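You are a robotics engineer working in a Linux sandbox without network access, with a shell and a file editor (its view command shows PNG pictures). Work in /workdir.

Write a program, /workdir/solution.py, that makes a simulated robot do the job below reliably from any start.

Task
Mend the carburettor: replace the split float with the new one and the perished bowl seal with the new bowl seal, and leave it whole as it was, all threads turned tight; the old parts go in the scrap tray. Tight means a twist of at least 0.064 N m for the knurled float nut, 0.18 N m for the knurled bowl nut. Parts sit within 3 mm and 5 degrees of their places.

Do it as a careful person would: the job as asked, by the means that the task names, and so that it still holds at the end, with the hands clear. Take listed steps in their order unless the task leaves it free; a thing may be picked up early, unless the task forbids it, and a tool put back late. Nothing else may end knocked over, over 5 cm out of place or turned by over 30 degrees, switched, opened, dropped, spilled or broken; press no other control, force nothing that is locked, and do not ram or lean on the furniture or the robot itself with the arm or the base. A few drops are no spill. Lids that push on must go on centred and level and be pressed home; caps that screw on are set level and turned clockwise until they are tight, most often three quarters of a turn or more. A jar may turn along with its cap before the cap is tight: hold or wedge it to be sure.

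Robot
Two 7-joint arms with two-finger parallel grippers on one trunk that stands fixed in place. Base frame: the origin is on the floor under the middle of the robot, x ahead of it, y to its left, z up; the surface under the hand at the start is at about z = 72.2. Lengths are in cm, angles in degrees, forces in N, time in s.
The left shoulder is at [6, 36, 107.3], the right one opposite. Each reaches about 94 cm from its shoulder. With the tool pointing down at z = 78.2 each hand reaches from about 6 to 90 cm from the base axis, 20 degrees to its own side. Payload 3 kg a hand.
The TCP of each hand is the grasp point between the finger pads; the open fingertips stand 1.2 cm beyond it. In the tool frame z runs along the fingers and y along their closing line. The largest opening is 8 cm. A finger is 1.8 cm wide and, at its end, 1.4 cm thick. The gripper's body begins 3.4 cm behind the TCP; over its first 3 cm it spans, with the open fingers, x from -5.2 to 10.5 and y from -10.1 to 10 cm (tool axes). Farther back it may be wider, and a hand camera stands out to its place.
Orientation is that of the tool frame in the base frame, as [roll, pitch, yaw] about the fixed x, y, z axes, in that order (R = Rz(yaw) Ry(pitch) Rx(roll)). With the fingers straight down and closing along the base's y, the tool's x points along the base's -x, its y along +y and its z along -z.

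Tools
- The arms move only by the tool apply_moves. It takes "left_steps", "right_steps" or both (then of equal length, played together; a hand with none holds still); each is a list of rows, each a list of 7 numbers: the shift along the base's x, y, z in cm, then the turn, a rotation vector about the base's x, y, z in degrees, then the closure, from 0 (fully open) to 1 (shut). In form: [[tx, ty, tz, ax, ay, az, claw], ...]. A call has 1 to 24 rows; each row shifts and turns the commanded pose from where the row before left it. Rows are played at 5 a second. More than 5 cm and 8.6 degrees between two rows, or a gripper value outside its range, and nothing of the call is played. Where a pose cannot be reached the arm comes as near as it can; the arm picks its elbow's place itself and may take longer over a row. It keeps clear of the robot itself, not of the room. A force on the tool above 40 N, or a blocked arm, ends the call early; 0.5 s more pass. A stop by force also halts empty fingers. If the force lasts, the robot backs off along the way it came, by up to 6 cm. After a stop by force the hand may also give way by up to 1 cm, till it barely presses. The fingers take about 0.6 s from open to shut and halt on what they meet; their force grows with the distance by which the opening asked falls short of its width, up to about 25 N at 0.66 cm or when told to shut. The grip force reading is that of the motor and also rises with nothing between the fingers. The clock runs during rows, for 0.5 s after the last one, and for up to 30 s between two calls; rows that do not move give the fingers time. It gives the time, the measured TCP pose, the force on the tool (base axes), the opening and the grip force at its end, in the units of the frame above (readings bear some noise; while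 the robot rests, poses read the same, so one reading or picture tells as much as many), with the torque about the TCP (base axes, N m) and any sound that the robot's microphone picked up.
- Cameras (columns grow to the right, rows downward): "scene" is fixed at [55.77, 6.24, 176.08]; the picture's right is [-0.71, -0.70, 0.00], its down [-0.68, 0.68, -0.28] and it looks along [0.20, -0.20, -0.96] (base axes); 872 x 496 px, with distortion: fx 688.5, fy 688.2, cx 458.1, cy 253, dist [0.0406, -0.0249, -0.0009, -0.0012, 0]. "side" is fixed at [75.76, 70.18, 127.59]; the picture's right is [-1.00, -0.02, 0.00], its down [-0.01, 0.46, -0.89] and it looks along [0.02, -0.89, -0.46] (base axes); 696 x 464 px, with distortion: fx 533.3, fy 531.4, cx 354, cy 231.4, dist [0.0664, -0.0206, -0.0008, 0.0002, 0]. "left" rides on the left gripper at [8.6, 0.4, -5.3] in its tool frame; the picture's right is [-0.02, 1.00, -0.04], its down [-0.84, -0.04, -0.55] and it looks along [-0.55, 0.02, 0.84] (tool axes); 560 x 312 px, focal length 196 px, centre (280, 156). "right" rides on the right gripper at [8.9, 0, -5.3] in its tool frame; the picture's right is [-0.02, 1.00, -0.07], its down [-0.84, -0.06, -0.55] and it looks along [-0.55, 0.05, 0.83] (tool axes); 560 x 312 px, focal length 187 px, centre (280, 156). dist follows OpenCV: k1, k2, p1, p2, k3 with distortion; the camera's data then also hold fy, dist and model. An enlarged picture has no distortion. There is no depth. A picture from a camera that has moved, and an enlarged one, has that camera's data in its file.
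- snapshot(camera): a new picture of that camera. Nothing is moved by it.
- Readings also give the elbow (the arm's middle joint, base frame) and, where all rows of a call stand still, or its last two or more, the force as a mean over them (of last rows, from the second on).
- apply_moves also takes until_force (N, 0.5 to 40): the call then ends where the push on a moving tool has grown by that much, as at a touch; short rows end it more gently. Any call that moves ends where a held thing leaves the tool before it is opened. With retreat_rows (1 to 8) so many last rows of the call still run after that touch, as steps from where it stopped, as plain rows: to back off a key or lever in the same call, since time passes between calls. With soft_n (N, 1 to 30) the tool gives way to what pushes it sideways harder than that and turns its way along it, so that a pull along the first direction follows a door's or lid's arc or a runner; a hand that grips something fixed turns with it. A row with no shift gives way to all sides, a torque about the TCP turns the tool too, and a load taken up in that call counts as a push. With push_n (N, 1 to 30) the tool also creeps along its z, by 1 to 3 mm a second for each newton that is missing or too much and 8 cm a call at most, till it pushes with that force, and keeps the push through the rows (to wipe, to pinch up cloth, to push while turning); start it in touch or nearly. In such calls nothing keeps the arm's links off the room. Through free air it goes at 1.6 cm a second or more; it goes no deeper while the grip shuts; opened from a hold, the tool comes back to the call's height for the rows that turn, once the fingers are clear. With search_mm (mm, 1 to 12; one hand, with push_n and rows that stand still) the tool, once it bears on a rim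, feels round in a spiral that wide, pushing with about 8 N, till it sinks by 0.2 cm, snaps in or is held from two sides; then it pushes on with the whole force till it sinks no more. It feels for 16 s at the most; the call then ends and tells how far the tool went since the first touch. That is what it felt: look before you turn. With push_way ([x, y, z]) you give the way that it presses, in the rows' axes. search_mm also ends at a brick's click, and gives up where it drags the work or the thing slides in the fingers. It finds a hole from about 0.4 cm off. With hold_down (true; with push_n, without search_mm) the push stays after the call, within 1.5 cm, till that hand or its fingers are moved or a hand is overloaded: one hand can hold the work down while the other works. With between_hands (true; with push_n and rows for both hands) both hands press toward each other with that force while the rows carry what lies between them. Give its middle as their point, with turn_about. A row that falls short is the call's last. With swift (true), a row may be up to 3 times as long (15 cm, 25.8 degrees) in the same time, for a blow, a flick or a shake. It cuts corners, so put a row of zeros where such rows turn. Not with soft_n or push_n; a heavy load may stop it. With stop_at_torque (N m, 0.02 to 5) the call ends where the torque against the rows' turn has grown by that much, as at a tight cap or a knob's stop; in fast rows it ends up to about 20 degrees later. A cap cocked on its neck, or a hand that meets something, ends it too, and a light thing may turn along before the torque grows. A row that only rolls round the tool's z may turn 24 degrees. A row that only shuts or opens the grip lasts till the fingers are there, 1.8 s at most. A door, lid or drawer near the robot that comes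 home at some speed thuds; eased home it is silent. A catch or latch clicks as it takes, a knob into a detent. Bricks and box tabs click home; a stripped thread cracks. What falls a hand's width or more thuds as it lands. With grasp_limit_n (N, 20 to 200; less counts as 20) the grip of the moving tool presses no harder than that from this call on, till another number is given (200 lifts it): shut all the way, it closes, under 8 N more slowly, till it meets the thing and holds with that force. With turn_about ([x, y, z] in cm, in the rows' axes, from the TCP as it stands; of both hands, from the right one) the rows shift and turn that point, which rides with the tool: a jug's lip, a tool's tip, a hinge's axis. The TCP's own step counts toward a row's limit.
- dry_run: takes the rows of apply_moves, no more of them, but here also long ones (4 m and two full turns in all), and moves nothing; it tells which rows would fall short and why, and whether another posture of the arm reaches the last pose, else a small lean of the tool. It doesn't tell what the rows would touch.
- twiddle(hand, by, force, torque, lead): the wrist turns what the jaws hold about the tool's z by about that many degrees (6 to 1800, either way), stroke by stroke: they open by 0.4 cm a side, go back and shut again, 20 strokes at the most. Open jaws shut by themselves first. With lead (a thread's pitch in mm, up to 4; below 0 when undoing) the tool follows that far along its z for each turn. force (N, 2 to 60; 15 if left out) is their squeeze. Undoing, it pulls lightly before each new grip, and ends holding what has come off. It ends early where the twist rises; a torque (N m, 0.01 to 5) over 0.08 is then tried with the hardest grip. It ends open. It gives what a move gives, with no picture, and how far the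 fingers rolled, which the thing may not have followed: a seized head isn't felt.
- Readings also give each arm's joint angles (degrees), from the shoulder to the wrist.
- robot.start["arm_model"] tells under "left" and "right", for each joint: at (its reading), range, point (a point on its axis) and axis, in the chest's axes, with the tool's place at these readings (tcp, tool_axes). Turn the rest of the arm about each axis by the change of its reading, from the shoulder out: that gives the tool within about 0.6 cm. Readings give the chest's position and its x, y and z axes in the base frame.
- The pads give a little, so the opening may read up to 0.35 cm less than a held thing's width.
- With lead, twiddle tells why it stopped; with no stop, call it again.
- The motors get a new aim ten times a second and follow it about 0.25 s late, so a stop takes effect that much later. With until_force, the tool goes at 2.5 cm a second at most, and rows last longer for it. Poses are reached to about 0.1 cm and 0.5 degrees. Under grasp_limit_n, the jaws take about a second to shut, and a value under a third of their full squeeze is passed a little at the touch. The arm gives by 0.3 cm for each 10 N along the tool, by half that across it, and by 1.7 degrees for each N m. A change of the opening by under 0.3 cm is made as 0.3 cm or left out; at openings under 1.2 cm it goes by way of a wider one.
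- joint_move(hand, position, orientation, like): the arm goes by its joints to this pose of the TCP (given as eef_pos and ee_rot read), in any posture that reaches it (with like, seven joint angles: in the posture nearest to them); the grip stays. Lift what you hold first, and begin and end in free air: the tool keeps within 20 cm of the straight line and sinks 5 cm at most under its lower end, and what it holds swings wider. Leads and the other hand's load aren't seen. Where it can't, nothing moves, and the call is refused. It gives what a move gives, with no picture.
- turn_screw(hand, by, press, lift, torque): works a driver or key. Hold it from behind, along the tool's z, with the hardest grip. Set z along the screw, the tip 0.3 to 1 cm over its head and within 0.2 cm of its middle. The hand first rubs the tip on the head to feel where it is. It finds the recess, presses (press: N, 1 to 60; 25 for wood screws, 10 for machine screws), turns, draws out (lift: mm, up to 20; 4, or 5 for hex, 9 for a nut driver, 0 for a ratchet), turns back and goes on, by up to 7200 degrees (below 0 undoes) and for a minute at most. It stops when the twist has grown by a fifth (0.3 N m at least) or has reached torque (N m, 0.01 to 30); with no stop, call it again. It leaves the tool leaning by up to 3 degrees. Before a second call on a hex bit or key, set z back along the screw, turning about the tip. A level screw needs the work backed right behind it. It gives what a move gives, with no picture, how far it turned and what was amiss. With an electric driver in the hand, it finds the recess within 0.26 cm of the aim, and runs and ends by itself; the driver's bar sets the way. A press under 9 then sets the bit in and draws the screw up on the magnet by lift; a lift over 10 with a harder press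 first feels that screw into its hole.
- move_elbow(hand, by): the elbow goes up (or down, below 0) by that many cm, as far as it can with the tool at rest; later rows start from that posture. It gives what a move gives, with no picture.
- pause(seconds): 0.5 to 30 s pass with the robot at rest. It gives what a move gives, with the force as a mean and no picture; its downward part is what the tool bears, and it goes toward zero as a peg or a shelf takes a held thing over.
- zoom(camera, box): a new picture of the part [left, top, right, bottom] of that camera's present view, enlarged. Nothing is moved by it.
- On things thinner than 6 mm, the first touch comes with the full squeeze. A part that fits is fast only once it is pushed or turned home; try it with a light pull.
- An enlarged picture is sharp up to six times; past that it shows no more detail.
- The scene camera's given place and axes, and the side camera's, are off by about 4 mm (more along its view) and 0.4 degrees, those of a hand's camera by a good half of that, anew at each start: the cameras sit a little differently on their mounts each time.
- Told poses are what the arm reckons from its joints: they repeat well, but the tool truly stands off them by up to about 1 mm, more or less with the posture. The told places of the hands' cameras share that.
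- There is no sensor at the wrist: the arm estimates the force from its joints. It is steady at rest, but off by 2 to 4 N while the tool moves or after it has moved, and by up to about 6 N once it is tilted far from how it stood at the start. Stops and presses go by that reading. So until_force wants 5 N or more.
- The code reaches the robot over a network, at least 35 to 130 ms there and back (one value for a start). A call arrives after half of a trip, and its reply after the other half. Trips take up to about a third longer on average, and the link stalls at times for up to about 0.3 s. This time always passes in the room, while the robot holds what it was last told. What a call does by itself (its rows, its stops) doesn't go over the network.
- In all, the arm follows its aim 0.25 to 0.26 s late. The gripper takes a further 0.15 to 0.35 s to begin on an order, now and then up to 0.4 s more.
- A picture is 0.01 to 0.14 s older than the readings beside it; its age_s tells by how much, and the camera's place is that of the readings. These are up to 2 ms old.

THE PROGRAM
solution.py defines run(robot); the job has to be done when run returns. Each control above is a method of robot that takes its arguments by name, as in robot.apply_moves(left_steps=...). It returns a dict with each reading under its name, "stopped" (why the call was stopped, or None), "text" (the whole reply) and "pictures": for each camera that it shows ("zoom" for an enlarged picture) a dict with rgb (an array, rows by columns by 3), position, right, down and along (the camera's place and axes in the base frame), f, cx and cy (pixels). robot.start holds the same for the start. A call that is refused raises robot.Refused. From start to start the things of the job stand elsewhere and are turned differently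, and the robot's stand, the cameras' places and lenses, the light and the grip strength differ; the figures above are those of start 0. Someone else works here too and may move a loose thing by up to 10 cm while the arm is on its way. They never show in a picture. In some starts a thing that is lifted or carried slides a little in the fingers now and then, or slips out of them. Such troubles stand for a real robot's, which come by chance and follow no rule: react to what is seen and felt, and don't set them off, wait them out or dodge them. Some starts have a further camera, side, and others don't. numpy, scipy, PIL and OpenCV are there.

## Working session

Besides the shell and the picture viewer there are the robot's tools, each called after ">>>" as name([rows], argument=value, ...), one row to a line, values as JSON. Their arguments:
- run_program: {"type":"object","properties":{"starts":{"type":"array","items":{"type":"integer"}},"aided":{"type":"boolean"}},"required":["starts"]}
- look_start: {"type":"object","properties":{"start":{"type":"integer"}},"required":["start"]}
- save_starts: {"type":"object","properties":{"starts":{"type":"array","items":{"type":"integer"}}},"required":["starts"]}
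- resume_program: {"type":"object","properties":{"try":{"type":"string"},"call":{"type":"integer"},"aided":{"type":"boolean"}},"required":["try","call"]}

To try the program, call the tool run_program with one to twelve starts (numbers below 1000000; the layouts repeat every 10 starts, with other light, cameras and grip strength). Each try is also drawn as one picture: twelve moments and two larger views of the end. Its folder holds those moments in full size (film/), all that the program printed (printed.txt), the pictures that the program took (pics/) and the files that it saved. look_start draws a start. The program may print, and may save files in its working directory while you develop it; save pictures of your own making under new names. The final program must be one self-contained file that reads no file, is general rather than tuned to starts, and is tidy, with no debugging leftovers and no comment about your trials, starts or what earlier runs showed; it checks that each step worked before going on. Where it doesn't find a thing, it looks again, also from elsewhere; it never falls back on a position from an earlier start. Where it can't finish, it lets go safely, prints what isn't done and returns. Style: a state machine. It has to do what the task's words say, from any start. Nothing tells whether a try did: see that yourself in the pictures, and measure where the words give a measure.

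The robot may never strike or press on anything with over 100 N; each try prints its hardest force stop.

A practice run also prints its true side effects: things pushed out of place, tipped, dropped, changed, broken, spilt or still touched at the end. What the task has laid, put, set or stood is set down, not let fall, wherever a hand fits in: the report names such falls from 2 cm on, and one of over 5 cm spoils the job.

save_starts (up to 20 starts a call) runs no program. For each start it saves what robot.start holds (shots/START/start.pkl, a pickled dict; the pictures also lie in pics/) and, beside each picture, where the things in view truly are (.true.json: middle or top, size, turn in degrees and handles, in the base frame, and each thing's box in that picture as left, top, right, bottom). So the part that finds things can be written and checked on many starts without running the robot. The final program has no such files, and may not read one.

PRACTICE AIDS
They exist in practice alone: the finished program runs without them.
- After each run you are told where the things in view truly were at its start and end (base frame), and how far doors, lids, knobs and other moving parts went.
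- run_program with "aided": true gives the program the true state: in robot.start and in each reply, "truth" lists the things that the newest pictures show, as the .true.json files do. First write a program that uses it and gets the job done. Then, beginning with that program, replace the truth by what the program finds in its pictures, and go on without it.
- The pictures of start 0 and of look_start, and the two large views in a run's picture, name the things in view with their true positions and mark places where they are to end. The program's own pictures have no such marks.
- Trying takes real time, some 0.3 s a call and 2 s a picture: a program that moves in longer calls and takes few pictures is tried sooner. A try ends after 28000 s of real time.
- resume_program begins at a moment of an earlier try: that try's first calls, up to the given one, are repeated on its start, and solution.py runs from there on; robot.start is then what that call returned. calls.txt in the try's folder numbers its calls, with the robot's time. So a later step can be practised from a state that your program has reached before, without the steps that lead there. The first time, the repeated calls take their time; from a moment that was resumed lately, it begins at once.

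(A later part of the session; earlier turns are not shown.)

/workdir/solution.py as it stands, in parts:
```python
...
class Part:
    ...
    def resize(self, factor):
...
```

>>> run_program(starts=[30,31,32,33,34,35,36,37,38,39])

```text
start 30: the program ran to its end; ended at 1047 s after 542 calls; force stops 0; side effects: none; picture: runs/059_start30/film.png
truly, at the start (base frame, cm): new bowl seal middle [72.4, -37.3, 72.4], turned -91.0 degrees; new float middle [78.5, -30.9, 73.0], turned -96.0 degrees; float bowl middle [71.2, -14.6, 80.7], turned -105.0 degrees; knurled bowl nut middle [71.2, -14.6, 83.9], turned 50.0 degrees; perished bowl seal middle [71.2, -14.6, 78.6], turned -105.0 degrees; carb scrap top [88.2, 11.4, 72.6], turned -113.0 degrees
truly, at the end (base frame, cm): new bowl seal middle [71.2, -14.6, 78.6], turned -72.0 degrees; new float middle [71.2, -14.6, 80.1], turned -72.0 degrees; float bowl middle [71.2, -14.6, 80.7], turned -126.0 degrees; knurled bowl nut middle [71.2, -14.6, 83.8], turned 74.0 degrees; split float middle [85.6, 8.9, 73.3], turned -112.0 degrees; perished bowl seal middle [88.9, 14.7, 72.8], turned 83.0 degrees; carb scrap top [87.9, 11.5, 72.6], turned -113.0 degrees
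Trouble in 'scrap the perished seal': the fingers shut to 0.0 cm instead of on the perished bowl seal
Trouble in 'scrap the perished seal': the part slipped out of the fingers
The carburettor is mended, and the old parts are in the scrap tray.

start 31: the program ran to its end; ended at 1007 s after 519 calls; force stops 0; side effects: none; picture: runs/059_start31/film.png
truly, at the start (base frame, cm): new bowl seal middle [79.2, -23.8, 71.6], turned -63.0 degrees; new float middle [70.2, -28.8, 72.2], turned -82.0 degrees; float bowl middle [74.6, -3.4, 80.2], turned -95.0 degrees; fibre washer middle [74.6, -3.4, 82.5], turned -95.0 degrees; knurled bowl nut middle [74.6, -3.4, 83.5], turned -95.0 degrees; perished bowl seal middle [74.6, -3.4, 78.0], turned -95.0 degrees; carb scrap top [84.7, 21.8, 71.8], turned -111.0 degrees; scrap tray middle [84.7, 21.8, 72.5], turned -111.0 degrees
truly, at the end (base frame, cm): new bowl seal middle [74.6, -3.5, 78.0], turned -28.0 degrees; new float middle [74.7, -3.4, 79.6], turned -63.0 degrees; float bowl middle [74.6, -3.4, 80.3], turned -117.0 degrees; fibre washer middle [74.7, -3.4, 82.5], turned -92.0 degrees; knurled bowl nut middle [74.6, -3.4, 83.5], turned -136.0 degrees; split float middle [81.8, 18.9, 72.6], turned -84.0 degrees; perished bowl seal middle [85.2, 25.0, 72.0], turned -148.0 degrees; carb scrap top [84.7, 21.8, 71.8], turned -111.0 degrees
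Trouble in 'fit the bowl': the fingers shut to 0.0 cm instead of on the float bowl
The carburettor is mended, and the old parts are in the scrap tray.

start 32: the program ran to its end; ended at 1149 s after 633 calls; force stops 0; side effects: none; picture: runs/059_start32/film.png
truly, at the start (base frame, cm): new bowl seal middle [73.0, -16.8, 72.5], turned -98.0 degrees; new float middle [75.3, 0.1, 73.1], turned -109.0 degrees; float bowl middle [73.9, 9.5, 81.3], turned -87.0 degrees; fibre washer middle [73.9, 9.5, 83.5], turned -87.0 degrees; knurled bowl nut middle [73.9, 9.5, 84.7], turned -17.0 degrees; perished bowl seal middle [73.9, 9.5, 79.0], turned -87.0 degrees; carb scrap top [81.5, 40.6, 72.8], turned -74.0 degrees
truly, at the end (base frame, cm): new bowl seal middle [74.0, 9.5, 79.0], turned -66.0 degrees; new float middle [74.0, 9.5, 80.6], turned -94.0 degrees; float bowl middle [73.9, 9.5, 81.3], turned -87.0 degrees; fibre washer middle [73.9, 9.4, 83.5], turned -89.0 degrees; knurled bowl nut middle [73.9, 9.5, 84.5], turned 77.0 degrees; split float middle [81.1, 36.8, 73.6], turned 130.0 degrees; perished bowl seal middle [79.9, 43.8, 73.0], turned 74.0 degrees; carb scrap top [81.4, 40.7, 72.8], turned -74.0 degrees
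Trouble in 'take off the bowl nut': the part slipped out of the fingers
Trouble in 'scrap the perished seal': the fingers shut to 0.0 cm instead of on the perished bowl seal
Trouble in 'start the bowl nut': the part slipped out of the fingers
Trouble in 'start the bowl nut': the bowl nut did not take its thread
Trouble in 'start the bowl nut': the part slipped out of the fingers
The carburettor is mended, and the old parts are in the scrap tray.

start 33: the program ran to its end; ended at 1008 s after 500 calls; force stops 0; side effects: none; picture: runs/059_start33/film.png
truly, at the start (base frame, cm): new bowl seal middle [68.9, -19.8, 73.1], turned -70.0 degrees; new float middle [67.4, -6.0, 73.7], turned -85.0 degrees; float bowl middle [72.3, 8.7, 82.4], turned -88.0 degrees; knurled bowl nut middle [72.3, 8.7, 85.9], turned 173.0 degrees; perished bowl seal middle [72.3, 8.7, 80.0], turned -88.0 degrees; carb scrap top [78.9, 36.0, 73.2], turned -102.0 degrees; scrap tray middle [78.9, 36.0, 73.9], turned -102.0 degrees
truly, at the end (base frame, cm): new bowl seal middle [72.4, 8.6, 80.0], turned -46.0 degrees; new float middle [72.3, 8.6, 81.7], turned -44.0 degrees; float bowl middle [72.4, 8.7, 82.4], turned -58.0 degrees; knurled bowl nut middle [72.3, 8.7, 85.8], turned 163.0 degrees; split float middle [76.8, 33.0, 74.1], turned 110.0 degrees; perished bowl seal middle [79.2, 39.8, 73.4], turned -30.0 degrees; carb scrap top [78.9, 36.0, 73.2], turned -102.0 degrees
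The carburettor is mended, and the old parts are in the scrap tray.

start 34: the program ran to its end; ended at 850 s after 457 calls; force stops 1, the hardest at 40 N; side effects: none; picture: runs/059_start34/film.png
truly, at the start (base frame, cm): new bowl seal middle [73.2, -4.2, 72.9], turned -104.0 degrees; new float middle [78.4, 13.4, 73.5], turned -132.0 degrees; float bowl middle [72.4, 20.6, 81.8], turned -79.0 degrees; fibre washer middle [72.4, 20.6, 84.1], turned -79.0 degrees; knurled bowl nut middle [72.4, 20.6, 85.1], turned 38.0 degrees; perished bowl seal middle [72.4, 20.6, 79.5], turned -79.0 degrees; carb scrap top [75.2, 51.0, 73.1], turned -67.0 degrees
truly, at the end (base frame, cm): new bowl seal middle [72.5, 20.6, 79.5], turned -87.0 degrees; new float middle [72.5, 20.6, 81.1], turned -177.0 degrees; float bowl middle [72.5, 20.5, 81.8], turned 11.0 degrees; fibre washer middle [72.5, 20.6, 84.1], turned -80.0 degrees; knurled bowl nut middle [72.4, 20.6, 85.1], turned -111.0 degrees; split float middle [74.6, 46.6, 73.9], turned 136.0 degrees; perished bowl seal middle [72.7, 53.4, 73.3], turned -52.0 degrees; carb scrap top [75.2, 51.0, 73.1], turned -67.0 degrees
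The carburettor is mended, and the old parts are in the scrap tray.

start 35: the program ran to its end; ended at 961 s after 503 calls; force stops 0; side effects: none; picture: runs/059_start35/film.png
truly, at the start (base frame, cm): new bowl seal middle [77.1, -29.1, 72.7], turned -109.0 degrees; new float middle [64.2, -29.9, 73.3], turned -91.0 degrees; float bowl middle [74.0, -7.5, 81.5], turned -99.0 degrees; knurled bowl nut middle [74.0, -7.5, 84.8], turned -99.0 degrees; perished bowl seal middle [74.0, -7.5, 79.3], turned -99.0 degrees; carb scrap top [88.2, 16.1, 72.9], turned -88.0 degrees; scrap tray middle [88.2, 16.1, 73.7], turned -88.0 degrees
truly, at the end (base frame, cm): new bowl seal middle [74.0, -7.5, 79.3], turned -91.0 degrees; new float middle [74.0, -7.6, 80.9], turned -78.0 degrees; float bowl middle [73.9, -7.5, 81.5], turned -100.0 degrees; fibre washer middle [74.0, -7.5, 83.8], turned -96.0 degrees; knurled bowl nut middle [74.0, -7.5, 84.8], turned 62.0 degrees; split float middle [86.4, 12.1, 73.8], turned -88.0 degrees; perished bowl seal middle [87.2, 19.7, 73.1], turned -51.0 degrees; carb scrap top [88.1, 16.2, 72.9], turned -87.0 degrees
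Trouble in 'fit the bowl': the part slipped out of the fingers
The carburettor is mended, and the old parts are in the scrap tray.

start 36: the program ran to its end; ended at 905 s after 467 calls; force stops 0; side effects: none; picture: runs/059_start36/film.png
truly, at the start (base frame, cm): new bowl seal middle [70.4, -26.7, 73.0], turned -88.0 degrees; new float middle [78.1, -20.3, 73.6], turned -144.0 degrees; float bowl middle [74.8, -0.8, 81.7], turned -95.0 degrees; fibre washer middle [74.8, -0.8, 84.0], turned -95.0 degrees; knurled bowl nut middle [74.8, -0.8, 85.1], turned 3.0 degrees; perished bowl seal middle [74.8, -0.8, 79.5], turned -95.0 degrees; carb scrap top [85.9, 28.4, 73.2], turned -92.0 degrees; scrap tray middle [85.9, 28.4, 73.9], turned -92.0 degrees
truly, at the end (base frame, cm): new bowl seal middle [74.8, -0.8, 79.5], turned -67.0 degrees; new float middle [74.9, -0.8, 81.1], turned -129.0 degrees; float bowl middle [74.7, -0.8, 81.7], turned -96.0 degrees; fibre washer middle [74.8, -0.8, 84.0], turned -89.0 degrees; knurled bowl nut middle [74.8, -0.8, 85.0], turned -51.0 degrees; split float middle [84.3, 25.1, 74.0], turned -33.0 degrees; perished bowl seal middle [85.5, 31.8, 73.4], turned -123.0 degrees; carb scrap top [86.0, 28.4, 73.2], turned -92.0 degrees
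The carburettor is mended, and the old parts are in the scrap tray.

start 37: the program ran to its end; ended at 932 s after 493 calls; force stops 0; side effects: none; picture: runs/059_start37/film.png
truly, at the start (base frame, cm): new bowl seal middle [73.5, -24.8, 73.2], turned -85.0 degrees; new float middle [65.0, -23.9, 73.8], turned -87.0 degrees; float bowl middle [72.6, -8.5, 82.5], turned -99.0 degrees; fibre washer middle [72.6, -8.5, 85.0], turned -99.0 degrees; knurled bowl nut middle [72.6, -8.5, 86.1], turned 164.0 degrees; perished bowl seal middle [72.6, -8.5, 80.1], turned -99.0 degrees; carb scrap top [87.3, 18.7, 73.3], turned -83.0 degrees; scrap tray middle [87.3, 18.7, 74.0], turned -83.0 degrees
truly, at the end (base frame, cm): new bowl seal middle [72.7, -8.5, 80.1], turned -111.0 degrees; new float middle [72.6, -8.4, 81.8], turned -167.0 degrees; float bowl middle [72.6, -8.5, 82.5], turned -100.0 degrees; fibre washer middle [72.6, -8.5, 85.0], turned -94.0 degrees; knurled bowl nut middle [72.6, -8.5, 86.0], turned -8.0 degrees; split float middle [85.2, 14.7, 74.2], turned -74.0 degrees; perished bowl seal middle [85.9, 22.0, 73.5], turned -96.0 degrees; carb scrap top [87.3, 18.7, 73.3], turned -83.0 degrees
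Trouble in 'scrap the perished seal': the fingers shut to 0.0 cm instead of on the perished bowl seal
The carburettor is mended, and the old parts are in the scrap tray.

start 38: the program ran to its end; ended at 1042 s after 520 calls; force stops 0; side effects: none; picture: runs/059_start38/film.png
truly, at the start (base frame, cm): new bowl seal middle [68.2, -29.1, 71.7], turned -69.0 degrees; new float middle [84.3, -12.5, 72.3], turned -110.0 degrees; float bowl middle [73.8, 0.5, 80.6], turned -94.0 degrees; knurled bowl nut middle [73.8, 0.5, 83.9], turned -94.0 degrees; perished bowl seal middle [73.8, 0.5, 78.3], turned -94.0 degrees; carb scrap top [84.0, 27.1, 71.9], turned -103.0 degrees
truly, at the end (base frame, cm): new bowl seal middle [73.8, 0.5, 78.3], turned -38.0 degrees; new float middle [73.8, 0.5, 79.9], turned -101.0 degrees; float bowl middle [73.8, 0.5, 80.6], turned -15.0 degrees; knurled bowl nut middle [73.8, 0.5, 83.9], turned 45.0 degrees; split float middle [81.2, 23.7, 72.7], turned 100.0 degrees; perished bowl seal middle [83.4, 30.5, 72.1], turned -78.0 degrees; carb scrap top [84.0, 27.1, 71.9], turned -103.0 degrees
Trouble in 'lay on the new seal': the fingers shut to 0.0 cm instead of on the new bowl seal
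Trouble in 'fit the fibre washer': the part slipped out of the fingers
The carburettor is mended, and the old parts are in the scrap tray.

start 39: the program ran to its end; ended at 934 s after 479 calls; force stops 0; side effects: none; picture: runs/059_start39/film.png
truly, at the start (base frame, cm): new bowl seal middle [80.2, -4.8, 71.2], turned -112.0 degrees; new float middle [70.8, -2.6, 71.8], turned -96.0 degrees; float bowl middle [73.7, 13.8, 80.0], turned -84.0 degrees; fibre washer middle [73.7, 13.8, 82.3], turned -84.0 degrees; knurled bowl nut middle [73.7, 13.8, 83.4], turned -76.0 degrees; perished bowl seal middle [73.7, 13.8, 77.7], turned -84.0 degrees; carb scrap top [81.6, 43.8, 71.4], turned -90.0 degrees; scrap tray middle [81.6, 43.8, 72.1], turned -90.0 degrees
truly, at the end (base frame, cm): new bowl seal middle [73.8, 13.8, 77.7], turned -91.0 degrees; new float middle [73.8, 13.7, 79.4], turned -93.0 degrees; float bowl middle [73.8, 13.7, 80.0], turned -22.0 degrees; fibre washer middle [73.7, 13.8, 82.3], turned -85.0 degrees; knurled bowl nut middle [73.7, 13.8, 83.3], turned -168.0 degrees; split float middle [79.9, 39.8, 72.2], turned 114.0 degrees; perished bowl seal middle [80.5, 46.6, 71.6], turned -35.0 degrees; carb scrap top [81.6, 43.8, 71.4], turned -90.0 degrees
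Trouble in 'fit the bowl': the fingers shut to 0.0 cm instead of on the float bowl
The carburettor is mended, and the old parts are in the scrap tray.
```

```bash
cd /workdir && md5sum solution.py && grep -i twiddle runs/059_start32/calls.txt | cut -c1-260; for r in runs/059_*; do echo -n "$(basename $r): $(grep -ci twiddle $r/calls.txt)  "; done; echo; python3 - <<'EOF'
import cv2, glob, numpy as np
ims = []
for r in sorted(glob.glob('runs/059_*')):
    im = cv2.imread(r + '/film.png'); h, w = im.shape[:2]
    im = cv2.resize(im[int(h * 0.6):, :w // 2], (520, 325)); cv2.putText(im, r[9:], (5, 30), 0, 0.7, (255, 255, 0), 2); ims.append(im)
while len(ims) % 3: ims.append(0 * ims[0])
cv2.imwrite('v/ends059.png', np.vstack([np.hstack(ims[i:i+3]) for i in range(0, len(ims), 3)]))
EOF
```

```text
d1e9fe2d22a25d335d1a24378a6a5546  solution.py
378 685.6 s twiddle
380 698.8 s twiddle
624 1125.6 s twiddle
626 1138.8 s twiddle
059_start30: 4  059_start31: 4  059_start32: 4  059_start33: 4  059_start34: 4  059_start35: 4  059_start36: 4  059_start37: 4  059_start38: 4  059_start39: 4  
```

View /workdir/v/ends059.png

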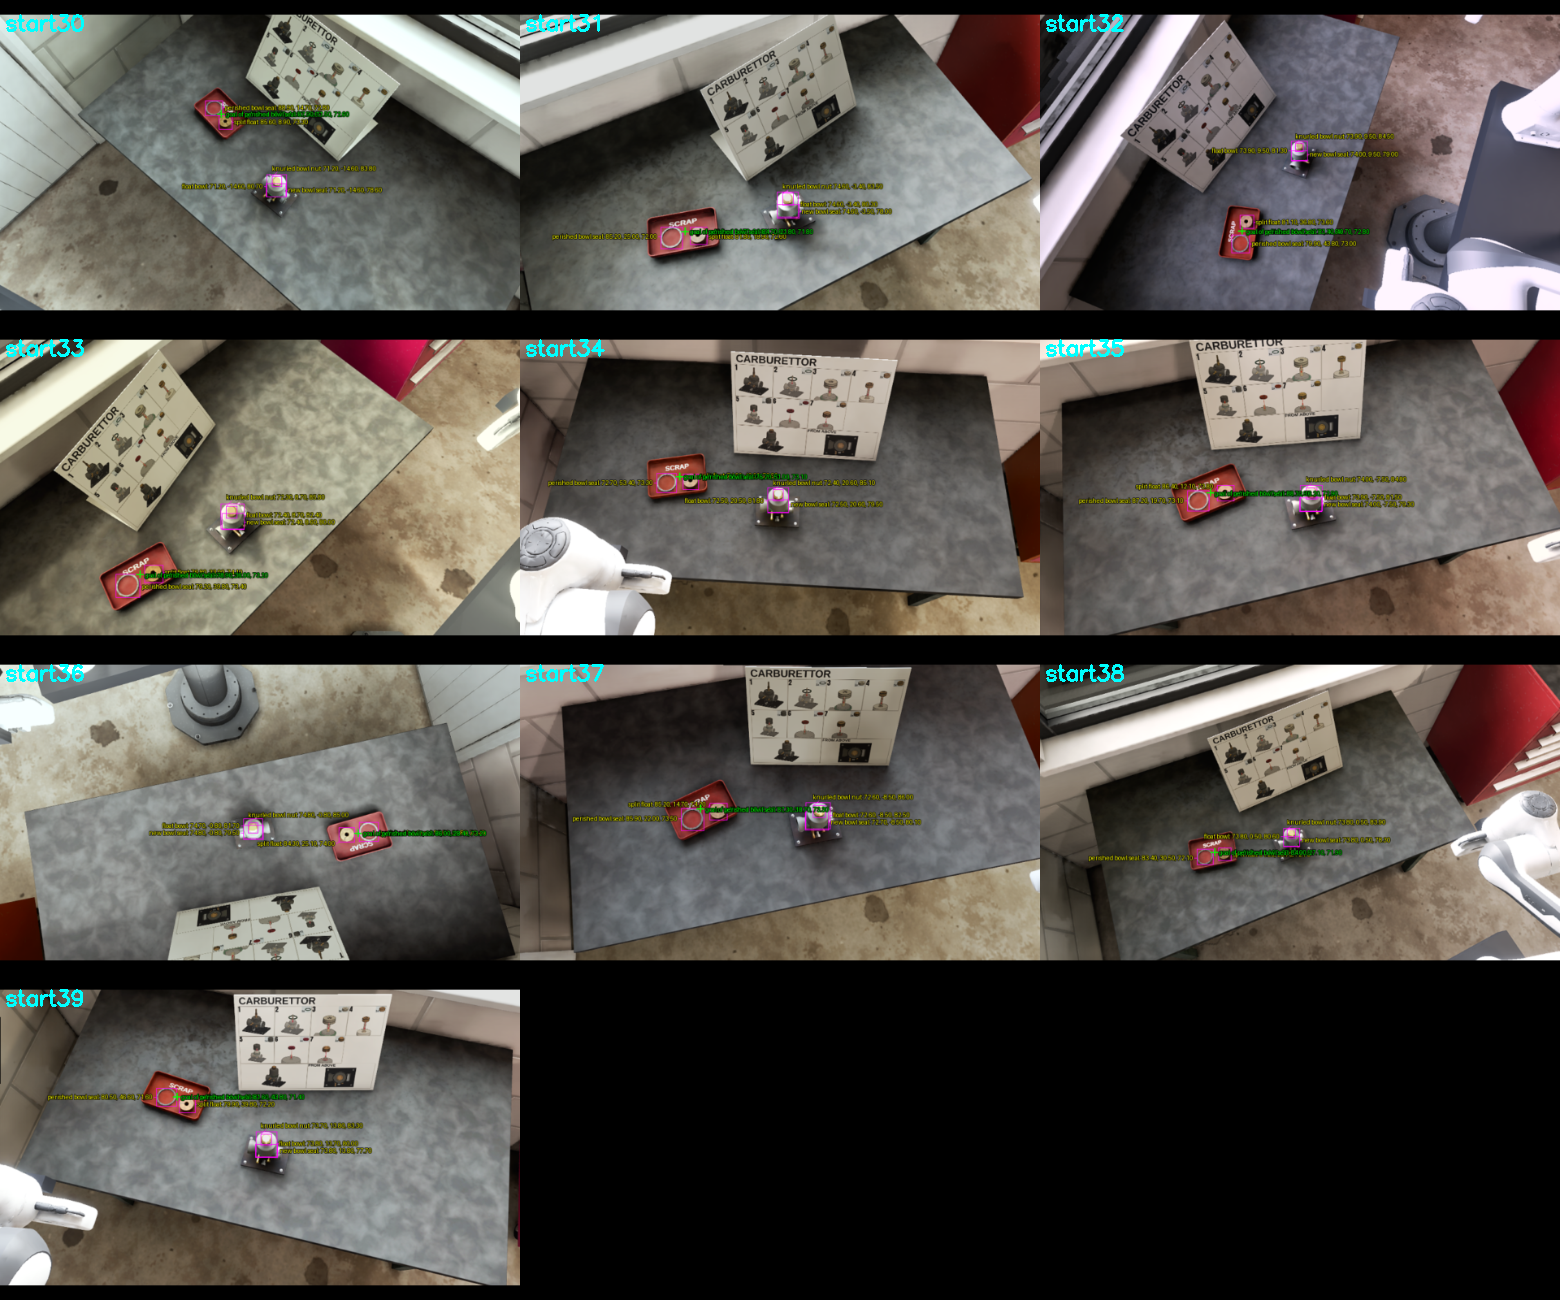

